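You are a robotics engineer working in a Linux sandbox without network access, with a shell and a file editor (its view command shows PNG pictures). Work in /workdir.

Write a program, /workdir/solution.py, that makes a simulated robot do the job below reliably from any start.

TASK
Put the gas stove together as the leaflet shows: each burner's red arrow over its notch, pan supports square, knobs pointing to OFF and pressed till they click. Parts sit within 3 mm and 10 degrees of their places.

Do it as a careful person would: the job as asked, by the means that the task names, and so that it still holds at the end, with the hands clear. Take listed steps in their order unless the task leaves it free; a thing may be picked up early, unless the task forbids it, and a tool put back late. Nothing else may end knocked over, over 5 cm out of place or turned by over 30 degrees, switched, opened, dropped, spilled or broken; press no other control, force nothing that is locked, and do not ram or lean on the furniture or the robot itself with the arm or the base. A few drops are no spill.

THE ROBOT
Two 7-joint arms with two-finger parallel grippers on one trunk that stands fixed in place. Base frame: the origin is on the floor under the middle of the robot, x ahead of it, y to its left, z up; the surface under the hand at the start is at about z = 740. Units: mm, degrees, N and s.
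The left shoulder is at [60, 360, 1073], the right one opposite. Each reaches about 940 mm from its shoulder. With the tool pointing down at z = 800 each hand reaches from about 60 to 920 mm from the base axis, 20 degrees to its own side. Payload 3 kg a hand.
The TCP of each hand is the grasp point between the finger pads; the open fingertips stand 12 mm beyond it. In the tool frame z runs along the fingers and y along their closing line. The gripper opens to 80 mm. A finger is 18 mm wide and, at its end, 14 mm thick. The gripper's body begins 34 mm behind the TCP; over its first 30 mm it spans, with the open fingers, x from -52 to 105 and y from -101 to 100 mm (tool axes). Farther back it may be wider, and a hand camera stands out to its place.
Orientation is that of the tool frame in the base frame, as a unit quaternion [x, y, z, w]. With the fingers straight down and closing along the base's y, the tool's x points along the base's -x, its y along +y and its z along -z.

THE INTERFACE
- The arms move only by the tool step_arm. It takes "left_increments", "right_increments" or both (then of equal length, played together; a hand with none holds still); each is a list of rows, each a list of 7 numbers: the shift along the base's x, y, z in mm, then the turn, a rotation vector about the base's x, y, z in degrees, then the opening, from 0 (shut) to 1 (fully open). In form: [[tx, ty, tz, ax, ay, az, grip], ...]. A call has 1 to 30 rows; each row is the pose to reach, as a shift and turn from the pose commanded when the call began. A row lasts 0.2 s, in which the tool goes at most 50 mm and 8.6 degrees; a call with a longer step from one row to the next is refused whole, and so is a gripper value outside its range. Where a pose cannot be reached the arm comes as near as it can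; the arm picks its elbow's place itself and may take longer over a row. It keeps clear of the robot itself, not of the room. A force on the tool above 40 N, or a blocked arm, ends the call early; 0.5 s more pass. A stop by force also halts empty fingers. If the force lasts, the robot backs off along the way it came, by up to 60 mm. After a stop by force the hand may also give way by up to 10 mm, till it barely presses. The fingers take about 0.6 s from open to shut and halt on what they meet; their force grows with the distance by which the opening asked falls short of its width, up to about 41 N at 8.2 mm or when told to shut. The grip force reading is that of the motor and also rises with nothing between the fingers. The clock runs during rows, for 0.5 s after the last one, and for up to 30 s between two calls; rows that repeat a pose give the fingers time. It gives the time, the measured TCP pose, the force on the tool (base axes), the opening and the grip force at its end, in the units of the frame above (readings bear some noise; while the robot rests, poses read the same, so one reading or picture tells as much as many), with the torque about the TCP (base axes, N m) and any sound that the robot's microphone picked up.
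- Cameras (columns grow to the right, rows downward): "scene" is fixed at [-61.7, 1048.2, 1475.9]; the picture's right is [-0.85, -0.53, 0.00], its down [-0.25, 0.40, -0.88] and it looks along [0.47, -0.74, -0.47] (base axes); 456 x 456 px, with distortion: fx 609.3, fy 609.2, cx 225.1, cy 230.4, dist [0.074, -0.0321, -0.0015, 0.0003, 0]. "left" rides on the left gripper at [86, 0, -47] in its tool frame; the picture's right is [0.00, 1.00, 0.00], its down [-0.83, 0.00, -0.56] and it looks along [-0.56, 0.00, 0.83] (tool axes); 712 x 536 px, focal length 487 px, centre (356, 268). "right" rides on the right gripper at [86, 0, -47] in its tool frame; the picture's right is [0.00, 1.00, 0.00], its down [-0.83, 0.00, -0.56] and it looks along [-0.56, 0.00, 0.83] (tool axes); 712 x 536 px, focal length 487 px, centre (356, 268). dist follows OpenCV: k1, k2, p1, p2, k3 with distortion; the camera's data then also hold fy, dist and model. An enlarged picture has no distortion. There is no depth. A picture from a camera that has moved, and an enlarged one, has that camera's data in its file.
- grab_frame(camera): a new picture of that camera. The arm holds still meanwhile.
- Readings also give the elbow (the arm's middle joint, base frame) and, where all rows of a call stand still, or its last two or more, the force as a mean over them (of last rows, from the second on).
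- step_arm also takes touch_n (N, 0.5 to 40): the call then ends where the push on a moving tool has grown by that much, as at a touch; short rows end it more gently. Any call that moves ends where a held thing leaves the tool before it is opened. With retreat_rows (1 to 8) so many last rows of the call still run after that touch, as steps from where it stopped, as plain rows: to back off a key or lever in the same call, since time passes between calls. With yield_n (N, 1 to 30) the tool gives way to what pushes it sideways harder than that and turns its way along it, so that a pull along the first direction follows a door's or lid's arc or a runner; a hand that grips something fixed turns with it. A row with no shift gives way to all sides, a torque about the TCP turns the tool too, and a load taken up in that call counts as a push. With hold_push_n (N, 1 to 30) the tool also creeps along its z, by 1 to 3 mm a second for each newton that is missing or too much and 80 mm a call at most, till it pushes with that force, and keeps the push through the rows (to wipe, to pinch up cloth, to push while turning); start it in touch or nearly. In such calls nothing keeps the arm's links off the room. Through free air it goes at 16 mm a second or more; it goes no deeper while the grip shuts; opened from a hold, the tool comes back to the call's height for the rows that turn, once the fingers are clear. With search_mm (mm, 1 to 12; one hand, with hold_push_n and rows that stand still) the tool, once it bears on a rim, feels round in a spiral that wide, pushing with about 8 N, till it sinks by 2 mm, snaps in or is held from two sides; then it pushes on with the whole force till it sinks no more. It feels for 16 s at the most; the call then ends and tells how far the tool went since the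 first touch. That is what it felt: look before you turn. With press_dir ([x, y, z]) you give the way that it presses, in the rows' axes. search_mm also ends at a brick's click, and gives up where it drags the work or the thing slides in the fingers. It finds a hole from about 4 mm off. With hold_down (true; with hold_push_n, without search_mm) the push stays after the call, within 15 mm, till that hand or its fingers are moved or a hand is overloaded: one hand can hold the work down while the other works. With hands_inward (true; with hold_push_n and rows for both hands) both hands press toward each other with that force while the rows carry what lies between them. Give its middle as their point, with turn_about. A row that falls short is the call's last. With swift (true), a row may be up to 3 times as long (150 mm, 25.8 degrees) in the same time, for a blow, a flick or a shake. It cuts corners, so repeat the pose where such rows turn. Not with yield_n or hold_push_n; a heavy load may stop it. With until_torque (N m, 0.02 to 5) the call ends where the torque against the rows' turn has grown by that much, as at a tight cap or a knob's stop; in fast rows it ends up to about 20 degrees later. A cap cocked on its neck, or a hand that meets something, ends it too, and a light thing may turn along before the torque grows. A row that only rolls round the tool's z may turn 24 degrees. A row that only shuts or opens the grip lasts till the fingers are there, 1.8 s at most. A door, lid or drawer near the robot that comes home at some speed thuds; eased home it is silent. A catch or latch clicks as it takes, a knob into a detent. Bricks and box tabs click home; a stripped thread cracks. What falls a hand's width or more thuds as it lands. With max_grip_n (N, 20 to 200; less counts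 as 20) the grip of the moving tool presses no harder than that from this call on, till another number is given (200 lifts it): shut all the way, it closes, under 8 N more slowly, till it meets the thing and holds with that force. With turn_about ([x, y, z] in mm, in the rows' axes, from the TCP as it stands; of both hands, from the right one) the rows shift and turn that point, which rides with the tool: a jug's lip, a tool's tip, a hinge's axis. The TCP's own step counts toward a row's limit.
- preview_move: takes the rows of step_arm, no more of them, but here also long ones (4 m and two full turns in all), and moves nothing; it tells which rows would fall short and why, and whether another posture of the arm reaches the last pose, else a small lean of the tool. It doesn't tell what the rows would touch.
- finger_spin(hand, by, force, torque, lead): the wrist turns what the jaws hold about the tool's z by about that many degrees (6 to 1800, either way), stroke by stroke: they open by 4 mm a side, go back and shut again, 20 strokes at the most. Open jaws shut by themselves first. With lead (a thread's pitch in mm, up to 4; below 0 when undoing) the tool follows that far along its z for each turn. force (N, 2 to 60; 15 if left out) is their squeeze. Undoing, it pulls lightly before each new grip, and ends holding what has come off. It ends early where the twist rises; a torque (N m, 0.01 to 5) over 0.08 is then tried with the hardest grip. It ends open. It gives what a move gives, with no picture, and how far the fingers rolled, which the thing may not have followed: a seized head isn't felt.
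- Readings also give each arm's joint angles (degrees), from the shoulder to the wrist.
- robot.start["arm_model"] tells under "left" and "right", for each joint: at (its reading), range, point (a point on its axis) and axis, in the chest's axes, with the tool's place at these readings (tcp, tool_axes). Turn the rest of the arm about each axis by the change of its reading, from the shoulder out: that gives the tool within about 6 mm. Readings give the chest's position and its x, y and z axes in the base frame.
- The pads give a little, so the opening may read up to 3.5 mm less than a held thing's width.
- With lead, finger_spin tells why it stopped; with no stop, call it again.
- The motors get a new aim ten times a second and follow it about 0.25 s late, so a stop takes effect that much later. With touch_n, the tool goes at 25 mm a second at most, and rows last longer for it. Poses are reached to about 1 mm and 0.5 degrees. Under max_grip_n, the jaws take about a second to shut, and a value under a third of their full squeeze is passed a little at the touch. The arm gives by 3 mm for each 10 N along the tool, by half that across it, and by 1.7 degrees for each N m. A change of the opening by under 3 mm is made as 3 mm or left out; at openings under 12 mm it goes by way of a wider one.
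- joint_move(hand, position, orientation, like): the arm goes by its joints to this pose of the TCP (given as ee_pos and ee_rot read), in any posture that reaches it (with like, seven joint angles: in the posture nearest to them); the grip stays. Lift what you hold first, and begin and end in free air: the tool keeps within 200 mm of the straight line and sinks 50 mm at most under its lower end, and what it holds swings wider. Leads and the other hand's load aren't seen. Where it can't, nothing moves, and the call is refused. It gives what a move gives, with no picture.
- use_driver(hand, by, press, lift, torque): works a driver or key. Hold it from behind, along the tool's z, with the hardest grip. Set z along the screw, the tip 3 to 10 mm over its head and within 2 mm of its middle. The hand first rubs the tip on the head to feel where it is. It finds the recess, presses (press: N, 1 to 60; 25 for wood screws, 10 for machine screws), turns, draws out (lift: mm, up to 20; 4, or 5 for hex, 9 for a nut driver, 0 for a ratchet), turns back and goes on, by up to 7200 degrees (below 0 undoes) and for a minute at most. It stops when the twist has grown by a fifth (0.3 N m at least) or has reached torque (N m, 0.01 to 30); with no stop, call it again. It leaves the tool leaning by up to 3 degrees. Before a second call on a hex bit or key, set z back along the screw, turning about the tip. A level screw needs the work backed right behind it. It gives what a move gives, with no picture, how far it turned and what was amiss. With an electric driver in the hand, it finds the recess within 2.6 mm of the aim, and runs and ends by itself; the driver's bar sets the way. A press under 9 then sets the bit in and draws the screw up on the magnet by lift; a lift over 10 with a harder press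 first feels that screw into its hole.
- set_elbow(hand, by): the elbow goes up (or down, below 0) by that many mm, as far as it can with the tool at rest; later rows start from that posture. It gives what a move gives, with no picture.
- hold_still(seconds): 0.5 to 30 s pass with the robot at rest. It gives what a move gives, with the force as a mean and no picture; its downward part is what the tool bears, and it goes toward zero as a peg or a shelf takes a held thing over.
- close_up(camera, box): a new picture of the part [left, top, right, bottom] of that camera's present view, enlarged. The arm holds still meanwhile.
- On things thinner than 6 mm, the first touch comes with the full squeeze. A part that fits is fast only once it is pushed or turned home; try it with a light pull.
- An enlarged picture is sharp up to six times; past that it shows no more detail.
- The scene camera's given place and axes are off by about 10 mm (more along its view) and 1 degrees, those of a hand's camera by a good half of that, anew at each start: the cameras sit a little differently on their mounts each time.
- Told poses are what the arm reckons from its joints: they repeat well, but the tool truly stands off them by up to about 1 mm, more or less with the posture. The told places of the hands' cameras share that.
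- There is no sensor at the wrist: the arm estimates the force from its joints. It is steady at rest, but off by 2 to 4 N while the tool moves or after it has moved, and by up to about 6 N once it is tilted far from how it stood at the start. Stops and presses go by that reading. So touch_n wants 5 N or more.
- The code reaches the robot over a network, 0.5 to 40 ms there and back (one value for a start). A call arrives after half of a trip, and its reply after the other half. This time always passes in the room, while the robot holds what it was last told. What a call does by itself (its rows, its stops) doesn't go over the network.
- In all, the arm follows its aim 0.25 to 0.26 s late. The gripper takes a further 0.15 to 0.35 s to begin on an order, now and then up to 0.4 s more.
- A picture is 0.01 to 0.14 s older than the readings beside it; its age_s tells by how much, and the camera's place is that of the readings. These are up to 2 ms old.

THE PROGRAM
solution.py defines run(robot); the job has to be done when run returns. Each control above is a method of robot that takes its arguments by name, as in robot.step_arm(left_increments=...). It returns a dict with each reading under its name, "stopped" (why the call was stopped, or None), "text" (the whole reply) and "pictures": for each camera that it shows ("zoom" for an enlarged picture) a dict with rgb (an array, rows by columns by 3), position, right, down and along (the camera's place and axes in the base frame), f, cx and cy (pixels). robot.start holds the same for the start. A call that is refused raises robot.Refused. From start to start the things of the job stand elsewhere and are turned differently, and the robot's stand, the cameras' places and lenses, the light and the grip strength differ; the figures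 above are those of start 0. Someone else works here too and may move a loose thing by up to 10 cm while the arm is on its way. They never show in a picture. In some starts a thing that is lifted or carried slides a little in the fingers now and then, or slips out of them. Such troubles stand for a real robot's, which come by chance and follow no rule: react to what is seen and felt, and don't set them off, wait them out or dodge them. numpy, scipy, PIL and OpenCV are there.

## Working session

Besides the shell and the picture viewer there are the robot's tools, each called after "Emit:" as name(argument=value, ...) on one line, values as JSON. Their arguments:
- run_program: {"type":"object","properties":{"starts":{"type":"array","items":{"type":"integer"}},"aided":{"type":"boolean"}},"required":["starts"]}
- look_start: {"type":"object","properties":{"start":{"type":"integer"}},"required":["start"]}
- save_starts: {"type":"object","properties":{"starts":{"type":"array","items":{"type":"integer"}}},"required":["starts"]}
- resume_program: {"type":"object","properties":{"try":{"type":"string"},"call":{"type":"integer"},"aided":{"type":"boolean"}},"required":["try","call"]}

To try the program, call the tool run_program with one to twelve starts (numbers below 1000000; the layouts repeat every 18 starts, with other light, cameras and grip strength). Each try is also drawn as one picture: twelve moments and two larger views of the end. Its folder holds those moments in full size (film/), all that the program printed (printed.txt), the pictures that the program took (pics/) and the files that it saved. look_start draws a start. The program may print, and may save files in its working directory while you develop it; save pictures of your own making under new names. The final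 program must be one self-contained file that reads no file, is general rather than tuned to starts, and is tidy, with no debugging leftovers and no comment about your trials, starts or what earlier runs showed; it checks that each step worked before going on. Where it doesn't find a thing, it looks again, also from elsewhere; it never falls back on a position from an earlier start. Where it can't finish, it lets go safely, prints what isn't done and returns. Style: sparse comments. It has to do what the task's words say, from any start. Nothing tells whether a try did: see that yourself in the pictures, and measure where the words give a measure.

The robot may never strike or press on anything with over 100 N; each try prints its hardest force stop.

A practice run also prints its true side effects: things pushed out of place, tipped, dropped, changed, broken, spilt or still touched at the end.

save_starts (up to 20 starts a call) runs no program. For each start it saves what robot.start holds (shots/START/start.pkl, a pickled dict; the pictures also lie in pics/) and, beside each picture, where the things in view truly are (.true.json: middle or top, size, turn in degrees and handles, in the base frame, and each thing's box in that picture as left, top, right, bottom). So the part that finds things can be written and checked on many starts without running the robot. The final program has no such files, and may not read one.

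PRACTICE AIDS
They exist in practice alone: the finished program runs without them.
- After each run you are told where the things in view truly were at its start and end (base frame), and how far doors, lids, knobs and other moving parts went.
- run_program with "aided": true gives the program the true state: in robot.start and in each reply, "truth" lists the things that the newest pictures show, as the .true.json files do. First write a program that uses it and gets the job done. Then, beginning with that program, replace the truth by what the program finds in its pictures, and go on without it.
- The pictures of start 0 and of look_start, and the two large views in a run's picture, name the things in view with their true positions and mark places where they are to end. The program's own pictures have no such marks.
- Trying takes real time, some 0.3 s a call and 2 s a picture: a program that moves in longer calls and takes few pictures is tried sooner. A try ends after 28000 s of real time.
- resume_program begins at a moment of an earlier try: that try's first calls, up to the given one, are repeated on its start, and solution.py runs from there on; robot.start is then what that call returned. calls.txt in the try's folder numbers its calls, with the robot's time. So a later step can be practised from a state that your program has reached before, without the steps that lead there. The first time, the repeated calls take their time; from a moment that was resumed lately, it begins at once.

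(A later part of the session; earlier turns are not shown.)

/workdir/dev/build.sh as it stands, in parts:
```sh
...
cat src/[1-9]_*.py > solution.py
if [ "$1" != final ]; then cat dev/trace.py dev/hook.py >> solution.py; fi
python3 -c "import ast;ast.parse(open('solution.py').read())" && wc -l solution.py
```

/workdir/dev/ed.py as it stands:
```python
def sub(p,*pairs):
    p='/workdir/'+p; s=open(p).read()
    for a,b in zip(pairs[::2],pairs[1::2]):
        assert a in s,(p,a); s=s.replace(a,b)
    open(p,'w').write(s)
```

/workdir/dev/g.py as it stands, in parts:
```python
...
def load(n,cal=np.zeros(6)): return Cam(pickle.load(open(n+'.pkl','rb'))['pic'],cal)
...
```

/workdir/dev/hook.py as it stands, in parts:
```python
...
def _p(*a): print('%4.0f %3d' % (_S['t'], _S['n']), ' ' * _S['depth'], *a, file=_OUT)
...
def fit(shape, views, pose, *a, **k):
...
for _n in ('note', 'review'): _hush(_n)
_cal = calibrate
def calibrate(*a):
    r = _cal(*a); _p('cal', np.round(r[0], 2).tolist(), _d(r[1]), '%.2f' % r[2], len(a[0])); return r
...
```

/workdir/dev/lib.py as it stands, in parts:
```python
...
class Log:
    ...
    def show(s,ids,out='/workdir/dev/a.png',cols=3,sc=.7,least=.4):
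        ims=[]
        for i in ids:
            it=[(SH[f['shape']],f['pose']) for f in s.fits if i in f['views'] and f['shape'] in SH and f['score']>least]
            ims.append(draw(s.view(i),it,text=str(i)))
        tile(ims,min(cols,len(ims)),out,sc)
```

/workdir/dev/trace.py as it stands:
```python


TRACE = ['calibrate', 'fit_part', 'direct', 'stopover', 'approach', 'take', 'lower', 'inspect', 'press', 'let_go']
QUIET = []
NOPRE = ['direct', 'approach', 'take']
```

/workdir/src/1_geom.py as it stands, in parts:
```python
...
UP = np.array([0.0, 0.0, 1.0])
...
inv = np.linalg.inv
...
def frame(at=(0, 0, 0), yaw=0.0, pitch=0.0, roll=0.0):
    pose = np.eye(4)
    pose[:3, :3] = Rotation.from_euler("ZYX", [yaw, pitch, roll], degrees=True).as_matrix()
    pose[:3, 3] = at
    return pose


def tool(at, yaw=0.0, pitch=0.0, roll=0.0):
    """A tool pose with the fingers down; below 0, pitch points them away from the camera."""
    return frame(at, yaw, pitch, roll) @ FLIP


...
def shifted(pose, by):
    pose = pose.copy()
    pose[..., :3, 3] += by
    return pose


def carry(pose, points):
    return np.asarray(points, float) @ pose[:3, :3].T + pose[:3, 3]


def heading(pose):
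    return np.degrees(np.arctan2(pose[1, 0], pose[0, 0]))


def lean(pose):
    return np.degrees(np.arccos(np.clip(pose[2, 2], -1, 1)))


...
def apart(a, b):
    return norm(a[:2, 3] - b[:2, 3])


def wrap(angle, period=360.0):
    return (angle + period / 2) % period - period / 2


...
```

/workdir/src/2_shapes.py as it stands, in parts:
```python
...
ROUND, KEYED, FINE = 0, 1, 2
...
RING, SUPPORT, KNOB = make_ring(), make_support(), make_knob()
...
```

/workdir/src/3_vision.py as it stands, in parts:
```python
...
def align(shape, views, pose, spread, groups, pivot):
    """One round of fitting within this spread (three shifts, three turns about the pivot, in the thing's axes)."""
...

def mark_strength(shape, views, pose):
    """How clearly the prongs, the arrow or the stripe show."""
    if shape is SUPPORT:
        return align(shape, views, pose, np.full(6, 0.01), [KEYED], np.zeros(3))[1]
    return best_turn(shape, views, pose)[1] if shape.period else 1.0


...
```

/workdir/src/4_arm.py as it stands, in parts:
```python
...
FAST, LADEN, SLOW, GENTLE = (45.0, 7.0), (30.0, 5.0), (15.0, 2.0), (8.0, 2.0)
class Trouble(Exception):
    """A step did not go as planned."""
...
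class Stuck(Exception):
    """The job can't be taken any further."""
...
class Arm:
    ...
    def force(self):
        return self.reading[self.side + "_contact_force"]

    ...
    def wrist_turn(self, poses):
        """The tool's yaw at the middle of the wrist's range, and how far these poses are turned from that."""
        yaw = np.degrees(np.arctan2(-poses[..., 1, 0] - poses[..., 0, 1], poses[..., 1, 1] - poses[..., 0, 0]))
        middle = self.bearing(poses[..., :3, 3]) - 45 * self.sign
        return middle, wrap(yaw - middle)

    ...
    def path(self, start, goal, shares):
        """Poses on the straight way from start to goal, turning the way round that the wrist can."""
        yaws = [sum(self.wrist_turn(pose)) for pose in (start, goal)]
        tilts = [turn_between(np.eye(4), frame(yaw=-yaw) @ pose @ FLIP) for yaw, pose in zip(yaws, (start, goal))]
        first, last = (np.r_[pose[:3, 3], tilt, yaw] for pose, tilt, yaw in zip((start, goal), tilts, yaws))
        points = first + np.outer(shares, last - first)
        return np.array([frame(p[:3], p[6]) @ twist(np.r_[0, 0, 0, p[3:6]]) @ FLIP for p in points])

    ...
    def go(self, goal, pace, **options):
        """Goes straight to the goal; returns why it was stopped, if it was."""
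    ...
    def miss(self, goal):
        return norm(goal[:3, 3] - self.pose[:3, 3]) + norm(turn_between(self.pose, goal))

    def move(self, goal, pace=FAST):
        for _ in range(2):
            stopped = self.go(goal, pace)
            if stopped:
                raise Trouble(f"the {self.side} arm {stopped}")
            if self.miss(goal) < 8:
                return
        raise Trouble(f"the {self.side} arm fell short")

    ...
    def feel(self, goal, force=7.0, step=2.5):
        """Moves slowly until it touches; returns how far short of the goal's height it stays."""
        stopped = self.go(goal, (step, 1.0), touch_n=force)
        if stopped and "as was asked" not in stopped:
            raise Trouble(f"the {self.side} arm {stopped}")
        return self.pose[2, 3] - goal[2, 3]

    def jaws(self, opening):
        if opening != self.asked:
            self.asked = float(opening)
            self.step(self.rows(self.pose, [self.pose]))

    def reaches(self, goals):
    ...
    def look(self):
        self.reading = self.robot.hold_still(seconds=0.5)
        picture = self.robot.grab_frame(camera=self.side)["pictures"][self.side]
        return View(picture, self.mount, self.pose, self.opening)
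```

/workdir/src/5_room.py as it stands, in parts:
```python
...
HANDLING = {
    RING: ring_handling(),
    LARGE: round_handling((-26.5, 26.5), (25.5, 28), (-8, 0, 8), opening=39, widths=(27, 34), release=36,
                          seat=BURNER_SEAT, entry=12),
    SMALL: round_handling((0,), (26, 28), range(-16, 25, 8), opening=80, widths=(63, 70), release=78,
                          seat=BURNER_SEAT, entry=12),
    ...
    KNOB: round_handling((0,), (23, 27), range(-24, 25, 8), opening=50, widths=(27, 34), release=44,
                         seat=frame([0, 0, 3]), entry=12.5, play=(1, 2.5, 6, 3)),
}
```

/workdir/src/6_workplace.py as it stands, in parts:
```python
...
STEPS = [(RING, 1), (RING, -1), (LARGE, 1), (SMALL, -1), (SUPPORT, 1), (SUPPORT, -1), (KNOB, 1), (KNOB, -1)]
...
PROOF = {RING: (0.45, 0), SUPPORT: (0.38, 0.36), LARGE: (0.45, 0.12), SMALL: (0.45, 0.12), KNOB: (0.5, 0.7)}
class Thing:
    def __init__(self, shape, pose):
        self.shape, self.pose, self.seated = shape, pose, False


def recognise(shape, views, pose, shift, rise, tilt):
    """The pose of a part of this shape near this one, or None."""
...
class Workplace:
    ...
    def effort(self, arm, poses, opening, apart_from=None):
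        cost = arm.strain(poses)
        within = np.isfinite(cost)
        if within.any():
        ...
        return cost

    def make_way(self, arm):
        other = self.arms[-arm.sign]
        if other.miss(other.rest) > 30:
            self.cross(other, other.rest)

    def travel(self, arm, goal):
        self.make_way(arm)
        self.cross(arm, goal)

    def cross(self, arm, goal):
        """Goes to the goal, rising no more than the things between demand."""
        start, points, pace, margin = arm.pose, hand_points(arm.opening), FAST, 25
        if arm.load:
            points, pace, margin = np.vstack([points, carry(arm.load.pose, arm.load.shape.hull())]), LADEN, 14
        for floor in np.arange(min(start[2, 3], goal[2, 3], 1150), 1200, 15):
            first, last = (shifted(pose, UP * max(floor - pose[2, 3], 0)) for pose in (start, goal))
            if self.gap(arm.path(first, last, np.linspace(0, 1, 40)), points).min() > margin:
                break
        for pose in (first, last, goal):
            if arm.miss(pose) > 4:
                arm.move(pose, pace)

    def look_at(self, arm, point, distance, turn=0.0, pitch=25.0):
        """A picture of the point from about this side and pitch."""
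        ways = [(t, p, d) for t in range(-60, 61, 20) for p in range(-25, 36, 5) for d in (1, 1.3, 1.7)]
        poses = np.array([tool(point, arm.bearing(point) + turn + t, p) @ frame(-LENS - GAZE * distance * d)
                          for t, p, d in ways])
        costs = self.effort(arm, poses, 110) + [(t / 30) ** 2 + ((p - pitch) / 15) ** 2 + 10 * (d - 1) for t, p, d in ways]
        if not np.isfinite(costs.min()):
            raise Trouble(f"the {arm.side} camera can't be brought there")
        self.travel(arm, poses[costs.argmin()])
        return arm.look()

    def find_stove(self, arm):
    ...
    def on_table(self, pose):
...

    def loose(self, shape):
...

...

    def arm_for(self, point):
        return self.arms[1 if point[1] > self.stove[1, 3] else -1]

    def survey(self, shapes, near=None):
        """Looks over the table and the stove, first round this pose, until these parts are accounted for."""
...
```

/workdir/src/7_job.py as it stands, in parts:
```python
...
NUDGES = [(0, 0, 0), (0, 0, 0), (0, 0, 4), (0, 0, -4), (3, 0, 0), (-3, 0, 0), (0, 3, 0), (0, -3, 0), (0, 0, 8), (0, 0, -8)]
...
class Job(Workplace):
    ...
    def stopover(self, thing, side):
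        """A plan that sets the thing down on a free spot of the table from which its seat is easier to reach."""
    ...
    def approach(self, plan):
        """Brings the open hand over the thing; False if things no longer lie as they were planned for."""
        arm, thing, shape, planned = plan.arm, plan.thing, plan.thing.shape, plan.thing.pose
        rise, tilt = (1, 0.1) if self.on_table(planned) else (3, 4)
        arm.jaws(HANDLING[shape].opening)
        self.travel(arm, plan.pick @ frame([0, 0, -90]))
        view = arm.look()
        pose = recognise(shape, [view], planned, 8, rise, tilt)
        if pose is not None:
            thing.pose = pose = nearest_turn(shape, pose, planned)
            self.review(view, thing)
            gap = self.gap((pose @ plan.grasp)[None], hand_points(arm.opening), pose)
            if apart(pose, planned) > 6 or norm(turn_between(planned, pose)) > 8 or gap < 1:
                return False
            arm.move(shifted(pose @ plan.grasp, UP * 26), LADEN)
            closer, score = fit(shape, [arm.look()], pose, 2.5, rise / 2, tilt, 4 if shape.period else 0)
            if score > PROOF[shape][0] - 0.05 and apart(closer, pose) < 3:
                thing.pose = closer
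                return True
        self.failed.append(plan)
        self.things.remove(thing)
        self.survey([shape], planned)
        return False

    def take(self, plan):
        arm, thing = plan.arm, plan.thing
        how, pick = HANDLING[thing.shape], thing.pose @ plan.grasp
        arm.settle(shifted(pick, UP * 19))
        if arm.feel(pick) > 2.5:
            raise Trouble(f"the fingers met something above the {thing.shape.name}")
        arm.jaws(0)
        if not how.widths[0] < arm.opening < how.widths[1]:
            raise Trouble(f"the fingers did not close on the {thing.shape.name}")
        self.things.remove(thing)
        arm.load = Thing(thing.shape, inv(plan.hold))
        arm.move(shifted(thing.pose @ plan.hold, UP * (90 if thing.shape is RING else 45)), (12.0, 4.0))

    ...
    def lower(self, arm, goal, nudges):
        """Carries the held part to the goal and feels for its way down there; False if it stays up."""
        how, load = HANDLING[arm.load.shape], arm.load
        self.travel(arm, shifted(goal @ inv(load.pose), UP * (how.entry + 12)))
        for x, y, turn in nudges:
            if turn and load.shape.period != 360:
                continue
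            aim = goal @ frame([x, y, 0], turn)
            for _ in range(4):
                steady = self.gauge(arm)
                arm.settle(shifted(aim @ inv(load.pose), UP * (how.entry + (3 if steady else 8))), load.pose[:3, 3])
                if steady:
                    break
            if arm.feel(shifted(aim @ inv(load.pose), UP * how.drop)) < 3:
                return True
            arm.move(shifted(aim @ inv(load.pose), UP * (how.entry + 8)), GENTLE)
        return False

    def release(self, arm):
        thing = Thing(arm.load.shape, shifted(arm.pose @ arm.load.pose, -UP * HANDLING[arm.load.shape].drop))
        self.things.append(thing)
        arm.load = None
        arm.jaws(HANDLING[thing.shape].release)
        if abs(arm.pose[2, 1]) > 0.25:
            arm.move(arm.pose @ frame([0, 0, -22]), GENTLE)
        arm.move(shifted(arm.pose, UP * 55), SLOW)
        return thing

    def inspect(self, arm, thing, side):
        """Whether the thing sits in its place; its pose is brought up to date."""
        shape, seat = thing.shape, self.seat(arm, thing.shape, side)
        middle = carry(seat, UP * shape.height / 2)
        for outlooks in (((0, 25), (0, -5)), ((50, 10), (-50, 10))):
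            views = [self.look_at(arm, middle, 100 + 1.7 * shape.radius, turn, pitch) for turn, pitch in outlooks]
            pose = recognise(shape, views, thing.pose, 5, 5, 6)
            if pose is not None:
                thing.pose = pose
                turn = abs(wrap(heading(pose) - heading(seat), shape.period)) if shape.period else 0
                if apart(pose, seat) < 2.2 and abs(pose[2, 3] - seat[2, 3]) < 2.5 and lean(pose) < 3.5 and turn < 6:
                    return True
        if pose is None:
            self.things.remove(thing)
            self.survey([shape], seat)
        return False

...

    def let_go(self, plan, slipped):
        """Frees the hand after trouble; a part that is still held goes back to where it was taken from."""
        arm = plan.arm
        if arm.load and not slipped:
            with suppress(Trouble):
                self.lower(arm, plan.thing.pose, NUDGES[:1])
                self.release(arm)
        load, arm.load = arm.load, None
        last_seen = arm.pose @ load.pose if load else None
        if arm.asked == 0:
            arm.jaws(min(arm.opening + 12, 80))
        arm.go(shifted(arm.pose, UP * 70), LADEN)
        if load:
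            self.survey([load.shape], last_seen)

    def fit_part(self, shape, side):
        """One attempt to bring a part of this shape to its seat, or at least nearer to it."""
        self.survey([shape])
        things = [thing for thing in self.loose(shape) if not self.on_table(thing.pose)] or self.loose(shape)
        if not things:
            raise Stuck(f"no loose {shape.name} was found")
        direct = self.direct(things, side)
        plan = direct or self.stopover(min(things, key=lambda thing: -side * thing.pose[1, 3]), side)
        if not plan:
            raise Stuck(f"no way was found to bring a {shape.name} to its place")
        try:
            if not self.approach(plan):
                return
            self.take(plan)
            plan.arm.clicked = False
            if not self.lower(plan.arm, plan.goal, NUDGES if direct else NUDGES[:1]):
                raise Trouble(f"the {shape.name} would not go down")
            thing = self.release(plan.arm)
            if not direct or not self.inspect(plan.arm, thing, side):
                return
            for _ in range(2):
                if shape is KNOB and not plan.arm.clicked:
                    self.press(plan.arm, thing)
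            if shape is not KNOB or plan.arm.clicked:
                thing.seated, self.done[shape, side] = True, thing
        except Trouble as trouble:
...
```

```bash
cd /workdir && python3 - <<'E'
import sys,re; sys.path.insert(0,'dev')
from ed import sub
sub('src/3_vision.py','''def mark_strength(shape, views, pose):
    """How clearly the prongs, the arrow or the stripe show."""
    if shape is SUPPORT:
        return align(shape, views, pose, np.full(6, 0.01), [KEYED], np.zeros(3))[1]
''','''def agreement(shape, views, pose, groups=(ROUND, KEYED)):
    return align(shape, views, pose, np.full(6, 0.2), groups, np.zeros(3))[1]


def mark_strength(shape, views, pose):
    """How clearly the prongs, the arrow or the stripe show."""
    if shape is SUPPORT:
        return agreement(shape, views, pose, [KEYED])
''')
sub('src/5_room.py','play=(1, 2.5, 6, 3)','play=(1, 2.5, 6, 1)')
sub('src/4_arm.py','''    def move(self, goal, pace=FAST):
''','''    def move(self, goal, pace=FAST, within=8):
''','''            if self.miss(goal) < 8:
''','''            if self.miss(goal) < within:
''')
sub('src/6_workplace.py',
'''        self.shape, self.pose, self.seated = shape, pose, False
''','''        self.shape, self.pose = shape, pose
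        self.seated = self.clicked = self.rejected = False
''',
'''        if not np.isfinite(costs.min()):
            raise Trouble(f"the {arm.side} camera can't be brought there")
        self.travel(arm, poses[costs.argmin()])
        return arm.look()
''','''        self.make_way(arm)
        for i in np.argsort(costs)[:48:4]:
            if np.isfinite(costs[i]) and arm.reaches([poses[i]]):
                self.cross(arm, poses[i], within=30)
                return arm.look()
        raise Trouble(f"the {arm.side} camera can't be brought there")
''',
'''    def cross(self, arm, goal):''','''    def cross(self, arm, goal, within=8):''',
'''arm.move(pose, pace)''','''arm.move(pose, pace, within)''',
'''self.cross(other, other.rest)''','''self.cross(other, other.rest, within=30)''',
'''    def arm_for(self''','''    def forget(self, near, reach):
        self.things = [thing for thing in self.things if thing.seated or apart(thing.pose, near) > reach]

    def arm_for(self''')
s=open('src/7_job.py').read()
s=s[:s.index('    def inspect(self')]+'''    def let_go(self, plan, slipped):
        """Frees the hand after trouble; a part that is still held goes back to where it was taken from."""
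        arm = plan.arm
        if arm.load and not slipped:
            with suppress(Trouble):
                self.lower(arm, plan.thing.pose, NUDGES[:1])
                self.release(arm)
        load, arm.load = arm.load, None
        last_seen = arm.pose @ load.pose if load else None
        if arm.asked == 0:
            arm.jaws(min(arm.opening + 12, 80))
        arm.go(shifted(arm.pose, UP * 70), LADEN)
        if load:
            self.forget(last_seen, 300)
            self.survey(HANDLING, last_seen)

    def fetch(self, shape, side):
        """Brings a part of this shape to its seat, or at least nearer to it."""
        things = [thing for thing in self.loose(shape) if not self.on_table(thing.pose)] or self.loose(shape)
        direct = self.direct(things, side)
        plan = direct or self.stopover(min(things, key=lambda thing: -side * thing.pose[1, 3]), side)
        if not plan:
            self.forget(self.stove, np.inf)
            self.survey(HANDLING)
            raise Trouble(f"no way was found to bring a {shape.name} to its place")
        try:
            if self.approach(plan):
                self.take(plan)
                if not self.lower(plan.arm, plan.goal, NUDGES if direct else NUDGES[:1]):
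                    raise Trouble(f"the {shape.name} would not go down")
                self.release(plan.arm)
        except Trouble as trouble:
            if not isinstance(trouble, Slip):
                self.failed.append(plan)
            self.let_go(plan, isinstance(trouble, Slip))
            raise

    def sits(self, thing, side, slack=1.0):
        seat, period = self.seat(self.arms[side], thing.shape, side), thing.shape.period
        turn = abs(wrap(heading(thing.pose) - heading(seat), period)) if period else 0
        errors = apart(thing.pose, seat) / 2.2, abs(thing.pose[2, 3] - seat[2, 3]) / 2.5, lean(thing.pose) / 3.5, turn / 6
        return max(errors) < slack

    def inspect(self, thing, side):
        """Whether the thing is seen to sit in its place; its pose is brought up to date."""
        arm, shape = self.arms[side], thing.shape
        middle = carry(self.seat(arm, shape, side), UP * shape.height / 2)
        for outlooks in (((0, 25), (0, -5)), ((50, 10), (-50, 10))):
            views = [self.look_at(arm, middle, 100 + 1.7 * shape.radius, turn, pitch) for turn, pitch in outlooks]
            pose = recognise(shape, views, thing.pose, 5, 5, 6)
            if pose is not None:
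                thing.pose = pose
                if self.sits(thing, side):
                    return True
        if pose is None:
            self.things.remove(thing)
            self.survey([shape], thing.pose)
        return False

    def press(self, arm, knob):
        """Presses the knob with the shut fingertips until it clicks."""
        poses = np.array([tool(carry(knob.pose, UP * (KNOB.height + 12)), yaw) for yaw in range(0, 360, 15)])
        costs = self.effort(arm, poses, 0, knob.pose) + abs(sum(arm.wrist_turn(poses)) - sum(arm.wrist_turn(arm.pose))) / 90
        if not np.isfinite(costs.min()):
            raise Trouble("there is no room to press the knob")
        pose, arm.clicked = poses[costs.argmin()], False
        arm.jaws(0)
        self.travel(arm, shifted(pose, UP * 10))
        try:
            arm.feel(shifted(pose, UP * -4), step=1.5)
            for _ in range(16):
                if arm.clicked or arm.force[2] > 34 or arm.step([[0, 0, -1.2, 0, 0, 0, 0]]):
                    break
        finally:
            knob.clicked = arm.clicked
            arm.move(shifted(pose, UP * 45), SLOW)

    def advance(self, shape, side):
        """Takes this step one stage further: finds the part, fetches it, or checks and finishes it."""
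        self.survey([shape])
        if not self.loose(shape):
            raise Stuck(f"no loose {shape.name} was found")
        thing = next((thing for thing in self.loose(shape) if self.sits(thing, side, 2) and not thing.rejected), None)
        if thing is None:
            self.fetch(shape, side)
            return
        if self.inspect(thing, side):
            for _ in range(2):
                if shape is KNOB and not thing.clicked:
                    self.press(self.arms[side], thing)
            if shape is not KNOB or thing.clicked:
                thing.seated, self.done[shape, side] = True, thing
        thing.rejected = not thing.seated

    def complete(self, step):
        for _ in range(16):
            try:
                self.advance(*step)
            except Trouble as trouble:
                print(f"{step[0].name}: {trouble}")
            if step in self.done:
                return
        raise Stuck(f"a {step[0].name} could not be fitted")

    def work(self):
        self.find_stove(self.arms[-1])
        self.calibrate(self.arms[1])
        self.calibrate(self.arms[-1])
        self.survey(HANDLING)
        for step in STEPS:
            self.complete(step)
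        for step in sorted(STEPS[4:], key=lambda step: step[1]):
            self.done.pop(step).seated = False
            self.complete(step)


def run(robot):
    job = Job(robot)
    try:
        job.work()
    except (Stuck, Trouble) as reason:
        print(reason)
    for arm in job.arms.values():
        with suppress(Trouble):
            job.cross(arm, arm.rest)
    for shape, side in STEPS:
        if (shape, side) not in job.done:
            print(f"not done: the {job.arms[side].side} {shape.name}")
'''
open('src/7_job.py','w').write(s)
sub('src/7_job.py','''            closer, score = fit(shape, [arm.look()], pose, 2.5, rise / 2, tilt, 4 if shape.period else 0)
            if score > PROOF[shape][0] - 0.05 and apart(closer, pose) < 3:
                thing.pose = closer
                return True
''','''            closer = arm.look()
            thing.pose, _ = fit(shape, [view, closer], pose, 2, rise / 2, tilt, 3 if shape.period else 0)
            if agreement(shape, [closer], thing.pose) > PROOF[shape][0] - 0.1:
                return True
''',
'''        arm.load = Thing(thing.shape, inv(plan.hold))
''','''        arm.load = Thing(thing.shape, inv(plan.hold))
''',
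'''            aim = goal @ frame([x, y, 0], turn)
''','''            aim, arm.clicked = goal @ frame([x, y, 0], turn), False
''',
'''        self.things.append(thing)
        arm.load = None
''','''        self.things.append(thing)
        thing.clicked, arm.load = arm.clicked, None
''','''        arm.move(shifted(arm.pose, UP * 55), SLOW)
        return thing
''','''        arm.move(shifted(arm.pose, UP * 55), SLOW)
''')
open('dev/trace.py','w').write('''

TRACE = ['calibrate', 'advance', 'direct', 'stopover', 'approach', 'take', 'lower', 'inspect', 'press', 'let_go']
QUIET = []
NOPRE = ['direct', 'approach', 'take']
''')
sub('dev/hook.py','''_cal = calibrate''','''_agr = agreement
def agreement(shape, views, pose, *a):
    r = _agr(shape, views, pose, *a)
    if not a: _p('agree %.2f' % r)
    return r
_cal = calibrate''')
E
cat > dev/s.sh <<'E'
#!/bin/bash
# short view of a run's logs
for d in $(ls -dv /workdir/runs/$(printf %03d $1)_start${2:-*}); do echo "== $(basename $d) $(tail -1 $d/trace.txt)"; grep -E "STOP|WRIST|REFUSED|> False|Error|stopover|hunt|overturn" $d/trace.txt | sed 's/; the commanded pose is now the measured one//; s/the held thing left the tool/SLIP/; s/stopped in //' | cut -c1-150 | head -${N:-14}; grep -v "slipped from" $d/printed.txt | cut -c1-150 | head -8; done
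E
dev/build.sh
```

```text
1297 solution.py
```

Emit:
run_program(starts=[6,16,17,18,19,20,21,22,23,24,25,26], aided=true)

```text
start 6: the program ran to its end; ended at 583 s after 477 calls; force stops 0; side effects: none; picture: runs/013_start6/film.png
truly, at the start (base frame, mm): burner drip ring middle [511.0, 311.0, 746.0], turned -78.0 degrees; large brass burner middle [485.0, 108.0, 754.0], turned -57.0 degrees; pan support middle [746.0, 304.0, 765.0], turned -120.0 degrees; burner drip ring middle [532.0, -543.0, 746.0], turned -36.0 degrees; small brass burner middle [477.0, -305.0, 754.0], turned 111.0 degrees; pan support middle [753.0, -551.0, 765.0], turned -3.0 degrees; gas knob middle [476.0, -8.0, 752.0], turned 142.0 degrees; gas knob middle [476.0, -116.0, 752.0], turned 105.0 degrees; gas stove middle [702.0, -100.0, 784.0], turned -90.0 degrees
truly, at the end (base frame, mm): burner drip ring middle [723.0, 29.0, 814.0], turned -49.0 degrees; large brass burner middle [724.0, 28.0, 830.0], turned -90.0 degrees; pan support middle [723.0, 27.0, 836.0], turned -90.0 degrees; burner drip ring middle [722.0, -229.0, 814.0], turned -38.0 degrees; small brass burner middle [723.0, -228.0, 830.0], turned -90.0 degrees; pan support middle [723.0, -229.0, 836.0], turned 0.0 degrees; gas knob middle [595.0, -133.0, 822.0], turned -90.0 degrees; gas knob middle [595.0, -67.0, 822.0], turned -90.0 degrees
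drip ring: it slipped from the left hand

start 16: the program ran to its end; ended at 565 s after 446 calls; force stops 0; side effects: none; picture: runs/013_start16/film.png
truly, at the start (base frame, mm): burner drip ring middle [475.0, 219.0, 746.0], turned -144.0 degrees; large brass burner middle [427.0, -26.0, 754.0], turned 108.0 degrees; pan support middle [734.0, 194.0, 765.0], turned 52.0 degrees; burner drip ring middle [496.0, -724.0, 746.0], turned 21.0 degrees; small brass burner middle [405.0, -469.0, 754.0], turned -32.0 degrees; pan support middle [750.0, -692.0, 765.0], turned -54.0 degrees; gas knob middle [410.0, -210.0, 752.0], turned 80.0 degrees; gas knob middle [469.0, -289.0, 752.0], turned 107.0 degrees; gas stove middle [652.0, -250.0, 784.0], turned -90.0 degrees; stove leaflet middle [916.0, -210.0, 873.0], turned -88.0 degrees
truly, at the end (base frame, mm): burner drip ring middle [673.0, -122.0, 814.0], turned -174.0 degrees; large brass burner middle [674.0, -122.0, 830.0], turned -90.0 degrees; pan support middle [674.0, -121.0, 836.0], turned 90.0 degrees; burner drip ring middle [673.0, -379.0, 814.0], turned 21.0 degrees; small brass burner middle [673.0, -378.0, 830.0], turned -90.0 degrees; pan support middle [673.0, -378.0, 836.0], turned -90.0 degrees; gas knob middle [545.0, -217.0, 822.0], turned -90.0 degrees; gas knob middle [545.0, -283.0, 822.0], turned -91.0 degrees

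start 17: the program ran to its end; ended at 603 s after 481 calls; force stops 0; side effects: none; picture: runs/013_start17/film.png
truly, at the start (base frame, mm): burner drip ring middle [502.0, 264.0, 746.0], turned -110.0 degrees; large brass burner middle [447.0, 48.0, 754.0], turned 87.0 degrees; pan support middle [732.0, 301.0, 765.0], turned 65.0 degrees; burner drip ring middle [520.0, -526.0, 746.0], turned -153.0 degrees; small brass burner middle [437.0, -302.0, 754.0], turned -58.0 degrees; pan support middle [755.0, -574.0, 765.0], turned 161.0 degrees; gas knob middle [421.0, -107.0, 752.0], turned 96.0 degrees; gas knob middle [469.0, -173.0, 752.0], turned 107.0 degrees; gas stove middle [652.0, -150.0, 784.0], turned -90.0 degrees
truly, at the end (base frame, mm): burner drip ring middle [672.0, -22.0, 814.0], turned -156.0 degrees; large brass burner middle [672.0, -22.0, 830.0], turned -90.0 degrees; pan support middle [673.0, -21.0, 836.0], turned 90.0 degrees; burner drip ring middle [673.0, -278.0, 814.0], turned -153.0 degrees; small brass burner middle [674.0, -278.0, 830.0], turned -90.0 degrees; pan support middle [673.0, -278.0, 836.0], turned 180.0 degrees; gas knob middle [545.0, -117.0, 822.0], turned -92.0 degrees; gas knob middle [545.0, -183.0, 822.0], turned -92.0 degrees

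start 18: the program ran to its end; ended at 537 s after 457 calls; force stops 0; side effects: none; picture: runs/013_start18/film.png
truly, at the start (base frame, mm): burner drip ring middle [537.0, 312.0, 746.0], turned 48.0 degrees; large brass burner middle [421.0, 36.0, 754.0], turned -175.0 degrees; pan support middle [802.0, 285.0, 765.0], turned 158.0 degrees; burner drip ring middle [501.0, -533.0, 746.0], turned 46.0 degrees; small brass burner middle [429.0, -334.0, 754.0], turned -79.0 degrees; pan support middle [806.0, -512.0, 765.0], turned -77.0 degrees; gas knob middle [445.0, -168.0, 752.0], turned 60.0 degrees; gas knob middle [466.0, -80.0, 752.0], turned 124.0 degrees; gas stove middle [652.0, -150.0, 784.0], turned -90.0 degrees
truly, at the end (base frame, mm): burner drip ring middle [673.0, -21.0, 814.0], turned 48.0 degrees; large brass burner middle [673.0, -22.0, 830.0], turned -90.0 degrees; pan support middle [673.0, -22.0, 836.0], turned -180.0 degrees; burner drip ring middle [673.0, -278.0, 814.0], turned 47.0 degrees; small brass burner middle [674.0, -278.0, 830.0], turned -90.0 degrees; pan support middle [673.0, -278.0, 836.0], turned -90.0 degrees; gas knob middle [545.0, -183.0, 822.0], turned -91.0 degrees; gas knob middle [545.0, -117.0, 822.0], turned -90.0 degrees

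start 19: the program ran to its end; ended at 502 s after 412 calls; force stops 0; side effects: none; picture: runs/013_start19/film.png
truly, at the start (base frame, mm): burner drip ring middle [525.0, 309.0, 746.0], turned -37.0 degrees; large brass burner middle [422.0, 55.0, 754.0], turned -11.0 degrees; pan support middle [782.0, 279.0, 765.0], turned 140.0 degrees; burner drip ring middle [508.0, -593.0, 746.0], turned 124.0 degrees; small brass burner middle [415.0, -329.0, 754.0], turned 65.0 degrees; pan support middle [777.0, -509.0, 765.0], turned -146.0 degrees; gas knob middle [399.0, -224.0, 752.0], turned 22.0 degrees; gas knob middle [439.0, -64.0, 752.0], turned -32.0 degrees; gas stove middle [652.0, -100.0, 784.0], turned -90.0 degrees
truly, at the end (base frame, mm): burner drip ring middle [672.0, 27.0, 814.0], turned -39.0 degrees; large brass burner middle [674.0, 28.0, 830.0], turned -90.0 degrees; pan support middle [673.0, 28.0, 836.0], turned -180.0 degrees; burner drip ring middle [672.0, -228.0, 814.0], turned 124.0 degrees; small brass burner middle [672.0, -229.0, 830.0], turned -90.0 degrees; pan support middle [673.0, -229.0, 836.0], turned 180.0 degrees; gas knob middle [545.0, -133.0, 822.0], turned -90.0 degrees; gas knob middle [545.0, -67.0, 822.0], turned -90.0 degrees

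start 20: the program ran to its end; ended at 548 s after 446 calls; force stops 0; side effects: none; picture: runs/013_start20/film.png
truly, at the start (base frame, mm): burner drip ring middle [506.0, 205.0, 746.0], turned -89.0 degrees; large brass burner middle [449.0, -61.0, 754.0], turned -162.0 degrees; pan support middle [772.0, 219.0, 765.0], turned -21.0 degrees; burner drip ring middle [628.0, -639.0, 746.0], turned -87.0 degrees; small brass burner middle [479.0, -381.0, 754.0], turned -126.0 degrees; pan support middle [921.0, -599.0, 765.0], turned -91.0 degrees; gas knob middle [460.0, -257.0, 752.0], turned -104.0 degrees; gas knob middle [636.0, -510.0, 752.0], turned -36.0 degrees; gas stove middle [702.0, -200.0, 784.0], turned -90.0 degrees
truly, at the end (base frame, mm): burner drip ring middle [723.0, -72.0, 814.0], turned -104.0 degrees; large brass burner middle [723.0, -72.0, 830.0], turned -90.0 degrees; pan support middle [722.0, -73.0, 836.0], turned 0.0 degrees; burner drip ring middle [723.0, -327.0, 814.0], turned -87.0 degrees; small brass burner middle [723.0, -328.0, 830.0], turned -90.0 degrees; pan support middle [723.0, -328.0, 836.0], turned 0.0 degrees; gas knob middle [595.0, -167.0, 822.0], turned -90.0 degrees; gas knob middle [595.0, -233.0, 822.0], turned -91.0 degrees
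large burner: it slipped from the right hand

start 21: the program ran to its end; ended at 524 s after 440 calls; force stops 0; side effects: none; picture: runs/013_start21/film.png
truly, at the start (base frame, mm): burner drip ring middle [572.0, 285.0, 746.0], turned 123.0 degrees; large brass burner middle [497.0, 61.0, 754.0], turned -161.0 degrees; pan support middle [864.0, 332.0, 765.0], turned 76.0 degrees; burner drip ring middle [590.0, -600.0, 746.0], turned 89.0 degrees; small brass burner middle [467.0, -257.0, 754.0], turned 167.0 degrees; pan support middle [845.0, -483.0, 765.0], turned -133.0 degrees; gas knob middle [550.0, -133.0, 752.0], turned 173.0 degrees; gas knob middle [559.0, -225.0, 752.0], turned -8.0 degrees; gas stove middle [752.0, -100.0, 784.0], turned -90.0 degrees
truly, at the end (base frame, mm): burner drip ring middle [773.0, 27.0, 814.0], turned 123.0 degrees; large brass burner middle [774.0, 27.0, 830.0], turned -90.0 degrees; pan support middle [773.0, 27.0, 836.0], turned 90.0 degrees; burner drip ring middle [774.0, -228.0, 814.0], turned 91.0 degrees; small brass burner middle [773.0, -229.0, 830.0], turned -90.0 degrees; pan support middle [774.0, -228.0, 836.0], turned -90.0 degrees; gas knob middle [645.0, -67.0, 822.0], turned -92.0 degrees; gas knob middle [645.0, -133.0, 822.0], turned -89.0 degrees

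start 22: the program ran to its end; ended at 523 s after 431 calls; force stops 0; side effects: none; picture: runs/013_start22/film.png
truly, at the start (base frame, mm): burner drip ring middle [586.0, 213.0, 746.0], turned 167.0 degrees; large brass burner middle [470.0, -25.0, 754.0], turned -125.0 degrees; pan support middle [795.0, 161.0, 765.0], turned 13.0 degrees; burner drip ring middle [501.0, -648.0, 746.0], turned -14.0 degrees; small brass burner middle [497.0, -411.0, 754.0], turned -9.0 degrees; pan support middle [727.0, -666.0, 765.0], turned 90.0 degrees; gas knob middle [468.0, -148.0, 752.0], turned 42.0 degrees; gas knob middle [499.0, -330.0, 752.0], turned -133.0 degrees; gas stove middle [702.0, -200.0, 784.0], turned -90.0 degrees
truly, at the end (base frame, mm): burner drip ring middle [722.0, -71.0, 814.0], turned 167.0 degrees; large brass burner middle [723.0, -73.0, 830.0], turned -90.0 degrees; pan support middle [722.0, -72.0, 836.0], turned 0.0 degrees; burner drip ring middle [722.0, -327.0, 814.0], turned -15.0 degrees; small brass burner middle [723.0, -328.0, 830.0], turned -90.0 degrees; pan support middle [722.0, -327.0, 836.0], turned 90.0 degrees; gas knob middle [595.0, -167.0, 822.0], turned -89.0 degrees; gas knob middle [595.0, -233.0, 822.0], turned -88.0 degrees

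start 23: the program ran to its end; ended at 535 s after 437 calls; force stops 0; side effects: none; picture: runs/013_start23/film.png
truly, at the start (base frame, mm): burner drip ring middle [498.0, 258.0, 746.0], turned -71.0 degrees; large brass burner middle [427.0, 50.0, 754.0], turned -52.0 degrees; pan support middle [735.0, 217.0, 765.0], turned -113.0 degrees; burner drip ring middle [495.0, -585.0, 746.0], turned -93.0 degrees; small brass burner middle [443.0, -368.0, 754.0], turned -173.0 degrees; pan support middle [726.0, -578.0, 765.0], turned 148.0 degrees; gas knob middle [427.0, -162.0, 752.0], turned 121.0 degrees; gas knob middle [454.0, -278.0, 752.0], turned 55.0 degrees; gas stove middle [652.0, -150.0, 784.0], turned -90.0 degrees; stove leaflet middle [920.0, -243.0, 873.0], turned -91.0 degrees
truly, at the end (base frame, mm): burner drip ring middle [673.0, -23.0, 814.0], turned -117.0 degrees; large brass burner middle [674.0, -22.0, 830.0], turned -90.0 degrees; pan support middle [673.0, -21.0, 836.0], turned -90.0 degrees; burner drip ring middle [674.0, -279.0, 814.0], turned -94.0 degrees; small brass burner middle [673.0, -278.0, 830.0], turned -90.0 degrees; pan support middle [672.0, -278.0, 836.0], turned -180.0 degrees; gas knob middle [545.0, -117.0, 822.0], turned -90.0 degrees; gas knob middle [545.0, -183.0, 822.0], turned -88.0 degrees

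start 24: the program ran to its end; ended at 908 s after 752 calls; force stops 0; side effects: none; picture: runs/013_start24/film.png
truly, at the start (base frame, mm): burner drip ring middle [511.0, 311.0, 746.0], turned -78.0 degrees; large brass burner middle [485.0, 108.0, 754.0], turned -57.0 degrees; pan support middle [746.0, 304.0, 765.0], turned -120.0 degrees; burner drip ring middle [532.0, -543.0, 746.0], turned -36.0 degrees; small brass burner middle [477.0, -305.0, 754.0], turned 111.0 degrees; pan support middle [753.0, -551.0, 765.0], turned -3.0 degrees; gas knob middle [476.0, -8.0, 752.0], turned 142.0 degrees; gas knob middle [476.0, -116.0, 752.0], turned 105.0 degrees; gas stove middle [702.0, -100.0, 784.0], turned -90.0 degrees; stove leaflet middle [963.0, -104.0, 873.0], turned -89.0 degrees
truly, at the end (base frame, mm): burner drip ring middle [723.0, 28.0, 814.0], turned -48.0 degrees; large brass burner middle [723.0, 28.0, 830.0], turned -90.0 degrees; pan support middle [723.0, 29.0, 836.0], turned -90.0 degrees; burner drip ring middle [723.0, -228.0, 814.0], turned -36.0 degrees; small brass burner middle [723.0, -228.0, 830.0], turned -90.0 degrees; pan support middle [724.0, -229.0, 836.0], turned 0.0 degrees; gas knob middle [594.0, -133.0, 822.0], turned -87.0 degrees; gas knob middle [594.0, -67.0, 822.0], turned -84.0 degrees
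knob: it slipped from the left hand
knob: it slipped from the right hand
knob: it slipped from the right hand
knob: it slipped from the right hand
knob: it slipped from the left hand
knob: it slipped from the right hand
knob: it slipped from the right hand
knob: it slipped from the right hand
a knob could not be fitted
not done: the left knob

start 25: the program ran to its end; ended at 542 s after 438 calls; force stops 0; side effects: none; picture: runs/013_start25/film.png
truly, at the start (base frame, mm): burner drip ring middle [492.0, 236.0, 746.0], turned 93.0 degrees; large brass burner middle [472.0, 39.0, 754.0], turned -141.0 degrees; pan support middle [725.0, 233.0, 765.0], turned -33.0 degrees; burner drip ring middle [522.0, -645.0, 746.0], turned -90.0 degrees; small brass burner middle [486.0, -440.0, 754.0], turned -36.0 degrees; pan support middle [855.0, -658.0, 765.0], turned -69.0 degrees; gas knob middle [469.0, -184.0, 752.0], turned 177.0 degrees; gas knob middle [497.0, -115.0, 752.0], turned 179.0 degrees; gas stove middle [702.0, -200.0, 784.0], turned -90.0 degrees
truly, at the end (base frame, mm): burner drip ring middle [723.0, -72.0, 814.0], turned 63.0 degrees; large brass burner middle [724.0, -72.0, 830.0], turned -90.0 degrees; pan support middle [723.0, -73.0, 836.0], turned 0.0 degrees; burner drip ring middle [722.0, -328.0, 814.0], turned -90.0 degrees; small brass burner middle [723.0, -328.0, 830.0], turned -90.0 degrees; pan support middle [723.0, -328.0, 836.0], turned 0.0 degrees; gas knob middle [595.0, -233.0, 822.0], turned -90.0 degrees; gas knob middle [595.0, -167.0, 822.0], turned -92.0 degrees

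start 26: the program ran to its end; ended at 541 s after 440 calls; force stops 0; side effects: none; picture: runs/013_start26/film.png
truly, at the start (base frame, mm): burner drip ring middle [522.0, 249.0, 746.0], turned -175.0 degrees; large brass burner middle [429.0, 11.0, 754.0], turned -79.0 degrees; pan support middle [860.0, 219.0, 765.0], turned -17.0 degrees; burner drip ring middle [443.0, -523.0, 746.0], turned -90.0 degrees; small brass burner middle [455.0, -274.0, 754.0], turned -173.0 degrees; pan support middle [664.0, -612.0, 765.0], turned 82.0 degrees; gas knob middle [373.0, -165.0, 752.0], turned 126.0 degrees; gas knob middle [441.0, -155.0, 752.0], turned 73.0 degrees; gas stove middle [652.0, -150.0, 784.0], turned -90.0 degrees
truly, at the end (base frame, mm): burner drip ring middle [672.0, -22.0, 814.0], turned -175.0 degrees; large brass burner middle [673.0, -22.0, 830.0], turned -90.0 degrees; pan support middle [673.0, -23.0, 836.0], turned 0.0 degrees; burner drip ring middle [673.0, -278.0, 814.0], turned -104.0 degrees; small brass burner middle [673.0, -278.0, 830.0], turned -90.0 degrees; pan support middle [673.0, -279.0, 836.0], turned 90.0 degrees; gas knob middle [545.0, -117.0, 822.0], turned -90.0 degrees; gas knob middle [545.0, -183.0, 822.0], turned -91.0 degrees
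```

```bash
cd /workdir && dev/s.sh 13 | grep -v "^ *$"; grep -A200 "advance knob" runs/013_start24/trace.txt | grep -vE "agree|approach -> True|shut|lower -> True" | sed 's/; the commanded pose is now the measured one//; s/the held thing left the tool/SLIP/; s/stopped in //; s/ q \[.*//' | cut -c1-140 | head -75
```

```text
== 013_start6  583 477  END real 531s
 115 100    STOP row 7 (left hand): SLIP [565.7, 366.7, 806.0] 0.0 80.0 11
 368 301   approach -> False
== 013_start16  565 446  END real 504s
 443 346   stopover knob[469.6 -288.3 740.0 y-163.8 l0.0] -1
 443 348   stopover -> plan(9.4 left knob[469.6 -288.3 740.0 y-163.8 l0.0] pick<469.6 -288.3 763.0 y-4 p-16 r-0> end<430.3 -209.8 763.2 y20 p-16 r0>)
== 013_start17  603 481  END real 525s
 475 370   approach -> False
 478 377   stopover knob[469.3 -172.0 740.1 y-164.3 l0.0] -1
 478 381   stopover -> plan(9.4 left knob[469.3 -172.0 740.1 y-164.3 l0.0] pick<469.3 -172.0 763.1 y-4 p-16 r-0> end<429.7 -229.0 763.2 y20 p-16 r-0>)
== 013_start18  537 457  END real 482s
 351 294   inspect -> False
== 013_start19  502 412  END real 443s
== 013_start20  548 446  END real 484s
 211 174    STOP row 5 (right hand): SLIP [460.0, -36.3, 806.6] 80.1 0.0 6
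== 013_start21  524 440  END real 472s
 366 306   approach -> False
== 013_start22  523 431  END real 460s
 199 172   approach -> False
== 013_start23  535 437  END real 484s
 170 143   approach -> False
== 013_start24  908 752  END real 781s
 237 207   approach -> False
 532 449   inspect -> False
 547 461    STOP row 5 (left hand): SLIP [595.4, -66.7, 872.1] 0.0 0.0 6
 569 483   inspect -> False
 593 499    STOP row 5 (right hand): SLIP [593.7, -67.1, 870.4] 11.8 0.0 6
 620 522   inspect -> False
 640 535    STOP row 5 (right hand): SLIP [593.8, -67.5, 872.1] 11.8 0.0 6
 666 558   inspect -> False
 687 571    STOP row 5 (right hand): SLIP [593.8, -66.7, 872.1] 11.8 0.0 6
 756 637    STOP row 5 (left hand): SLIP [594.1, -67.1, 871.9] 0.0 11.8 6
 778 659   inspect -> False
 798 672    STOP row 5 (right hand): SLIP [593.3, -65.7, 871.0] 11.8 0.0 6
 825 695   inspect -> False
 846 708    STOP row 5 (right hand): SLIP [593.5, -67.9, 870.1] 11.8 0.0 6
a knob could not be fitted
not done: the left knob
== 013_start25  542 438  END real 485s
 380 304   approach -> False
== 013_start26  541 440  END real 474s
 331 271   approach -> False
 358 302  advance knob 1
 358 303   direct -> plan(3.8 right knob[476.6 -115.3 739.7 y-165.6 l0.0] pick<476.6 -115.3 762.7 y14 p0 r-0> end<594.5 -67.0 834.4 y-180 p0
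 364 307    fit knob (V307) [477.0 -115.2 739.1 y-165.5 l0.0] 0.68 c1.38 err [ 1.   0.8 -0.8] y-1 tl0
 366 310    fit knob (V307 V310) [476.4 -115.4 739.9 y-165.3 l0.1] 0.70 c1.36 err [ 0.5  0.6 -0.1] y-0 tl0
 370 312    feel short 0.0 lat [-0.1 -0.2] F [-1.5, -1.5, 0.9] 
 373 314   lower right [594.5 -67.0 811.4 y0.1 l0.0] ..
 385 320    fit knob (V320) [595.1 -67.6 836.9 y1.0 l3.7] 0.61 c0.60 err [-0.   0.2  0.9] y-7 tl0
 387 323    fit knob (V323) [594.1 -66.9 832.0 y1.3 l0.1] 0.64 c0.60 err [0.1 0.1 1.1] y-6 tl4
 393 327    feel short 1.0 lat [ 0.3 -0.4] F [-0.9, -2.1, 5.3] 
 396 329  advance knob 1
 396 329   inspect knob[594.8 -67.4 812.4 y0.2 l0.2] 1
 411 339    fit knob (V335 V339) [595.6 -67.3 811.6 y5.5 l0.6] 0.64 c1.41 err [ 0.7 -0.2  0.7] y0 tl0
 411 339   inspect -> True
 411 339   press left knob[595.6 -67.3 811.6 y5.5 l0.6]
 417 343    feel short 4.0 lat [ 0.4 -0.5] F [-0.3, 0.2, 3.2] touch
 425 354    ['heard: snap'] [-6.6, 4.4, 24.7] [-0.9, -0.9, -0.2]
 428 356  advance knob -1
 433 358   direct -> plan(4.3 right knob[475.3 -7.4 740.0 y-127.8 l0.0] pick<475.3 -7.4 763.0 y12 p0 r-0> end<594.6 -133.0 834.4 y140 p0 r0>
 439 362    fit knob (V362) [476.3 -7.6 739.1 y-128.3 l0.0] 0.68 c1.33 err [ 0.3  0.4 -0.8] y-0 tl0
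 441 365    fit knob (V362 V365) [475.5 -7.5 740.1 y-127.1 l0.1] 0.66 c1.34 err [-0.5  0.5  0.1] y1 tl0
 448 370    feel short 0.4 lat [-0.4 -0.4] F [-0.8, -1.8, 1.5] 
 452 372   lower right [594.6 -133.0 811.4 y0.1 l0.0] ..
 462 378    fit knob (V378) [594.8 -134.5 836.0 y0.0 l3.6] 0.68 c0.55 err [-0.5 -0.8  1.1] y-3 tl0
 465 381    fit knob (V381) [595.1 -133.0 831.7 y0.2 l0.4] 0.70 c0.53 err [ 0.1 -1.   0.8] y-3 tl4
 468 383    feel short 0.7 lat [ 0.1 -0.8] F [-2.0, -2.3, 3.6] 
 471 385  advance knob -1
 471 385   inspect knob[594.8 -133.8 812.1 y0.2 l0.0] -1
 479 393    fit knob (V389 V393) [594.7 -133.0 812.1 y3.8 l0.2] 0.76 c1.32 err [-0.3 -0.   1.1] y1 tl0
 479 393   inspect -> True
 479 393   press right knob[594.7 -133.0 812.1 y3.8 l0.2]
 486 397    feel short 3.4 lat [0.3 0.1] F [-0.2, -1.4, 1.9] touch
 492 406    ['heard: snap'] [2.3, -0.6, 2.5] [-7.4, -5.7, 24.9]
 495 408  advance pan support -1
 495 408   inspect pan support[723.1 -228.6 810.8 y-0.0 l0.3] -1
 501 416    fit pan support (V412 V416) [723.1 -228.5 810.8 y-0.0 l0.3] 0.55 c0.48 err [-0.   0.6  0.3] y-0 tl0
 501 416   inspect -> True
 501 416  advance knob -1
 501 416   inspect knob[594.7 -133.0 812.1 y3.8 l0.2] -1
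 508 424    fit knob (V420 V424) [594.7 -133.1 810.9 y3.9 l0.4] 0.75 c1.29 err [-0.3 -0.1  1. ] y1 tl0
 508 424   inspect -> True
 508 424  advance pan support 1
 508 424   inspect pan support[724.1 28.7 811.0 y-0.1 l0.3] 1
 518 433    fit pan support (V429 V433) [724.1 28.7 810.9 y-0.1 l0.3] 0.49 c0.45 err [ 1.  -0.3  0.4] y-0 tl0
 518 433   inspect -> True
 518 433  advance knob 1
 518 433   inspect knob[595.6 -67.3 811.6 y5.5 l0.6] 1
 524 441    fit knob (V437 V441) [595.7 -67.3 810.5 y6.9 l0.2] 0.63 c1.41 err [ 0.7 -0.3  0.6] y1 tl0
 532 449    fit knob (V445 V449) [595.5 -66.7 811.0 y7.0 l0.9] 0.65 c1.40 err [0.5 0.1 1.1] y1 tl0
 532 449   inspect -> False
 532 449  advance knob 1
 532 450   direct -> plan(0.1 left knob[595.5 -66.7 811.0 y7.0 l0.9] pick<595.5 -67.1 834.0 y-133 p1 r-1> end<595.5 -67.0 834.6 y-140 p0 r0>
 538 454    fit knob (V454) [596.4 -65.9 812.9 y7.3 l1.6] 0.64 c1.35 err [1.2 0.8 2.9] y1 tl0
 540 457    fit knob (V454 V457) [595.7 -66.5 811.4 y6.4 l0.9] 0.56 c1.40 err [0.7 0.3 1.5] y0 tl0
 544 459    feel short -0.4 lat [-0.5  0.2] F [0.4, -0.5, 4.0] 
 547 461    STOP row 5 (left hand): SLIP [595.4, -66.7, 872.1] 0.0 0.0 6
 547 461   let_go plan(0.1 left knob[595.7 -66.5 811.4 y6.4 l0.9] pick<595.5 -67.1 834.0 y-133 p1 r-1> end<595.5 -67.0 834.6 y-140 p0 r0>) T
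 554 467    fit knob (V467) [981.0 82.2 740.3 y-96.3 l0.0] 0.38 c0.06 err [386.  149.2 -69.7] y-102 tl0
 554 467    fit knob (V467) [595.3 -66.6 808.9 y5.0 l0.0] 0.67 c1.35 err [ 0.3  0.4 -1. ] y-1 tl0
 554 467  advance knob 1
 554 467   inspect knob[595.3 -66.6 808.9 y5.0 l0.0] 1
 561 475    fit knob (V471 V475) [595.5 -66.7 810.2 y6.1 l0.3] 0.64 c1.41 err [0.5 0.3 0.2] y0 tl0
 569 483    fit knob (V479 V483) [594.9 -66.5 811.3 y7.0 l1.0] 0.65 c1.41 err [-0.2  0.3  1.3] y1 tl0
 569 483   inspect -> False
 569 483  advance knob 1
 575 485   direct -> plan(0.1 right knob[594.9 -66.5 811.3 y7.0 l1.0] pick<594.7 -66.9 834.3 y47 p-1 r0> end<594.5 -67.0 834.4 y40 p0 r0>)
 580 489    fit knob (V489) [593.2 -67.5 811.1 y7.1 l3.7] 0.62 c1.32 err [-1.2 -0.1  1.1] y1 tl0
 583 492    fit knob (V489 V492) [593.6 -67.4 811.2 y6.4 l2.5] 0.63 c1.29 err [-1.  -0.1  1.2] y0 tl0
 590 497    feel short 0.3 lat [0.5 0.2] F [-0.1, -0.7, 1.3] 
 593 499    STOP row 5 (right hand): SLIP [593.7, -67.1, 870.4] 11.8 0.0 6
 593 499   let_go plan(0.1 right knob[593.6 -67.4 811.2 y6.4 l2.5] pick<594.7 -66.9 834.3 y47 p-1 r0> end<594.5 -67.0 834.4 y40 p0 r0>) True
 604 506    fit knob (V506) [981.5 82.3 740.5 y-95.4 l0.0] 0.37 c0.06 err [387.5 149.3 -69.5] y-101 tl0
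 604 506    fit knob (V506) [594.9 -66.7 809.0 y5.1 l0.0] 0.66 c1.36 err [ 0.9  0.3 -1. ] y-1 tl0
 604 506  advance knob 1
 604 506   inspect knob[594.9 -66.7 809.0 y5.1 l0.0] 1
 611 514    fit knob (V510 V514) [595.3 -67.0 810.2 y6.0 l0.5] 0.63 c1.41 err [ 1.4 -0.   0.3] y-0 tl0
```

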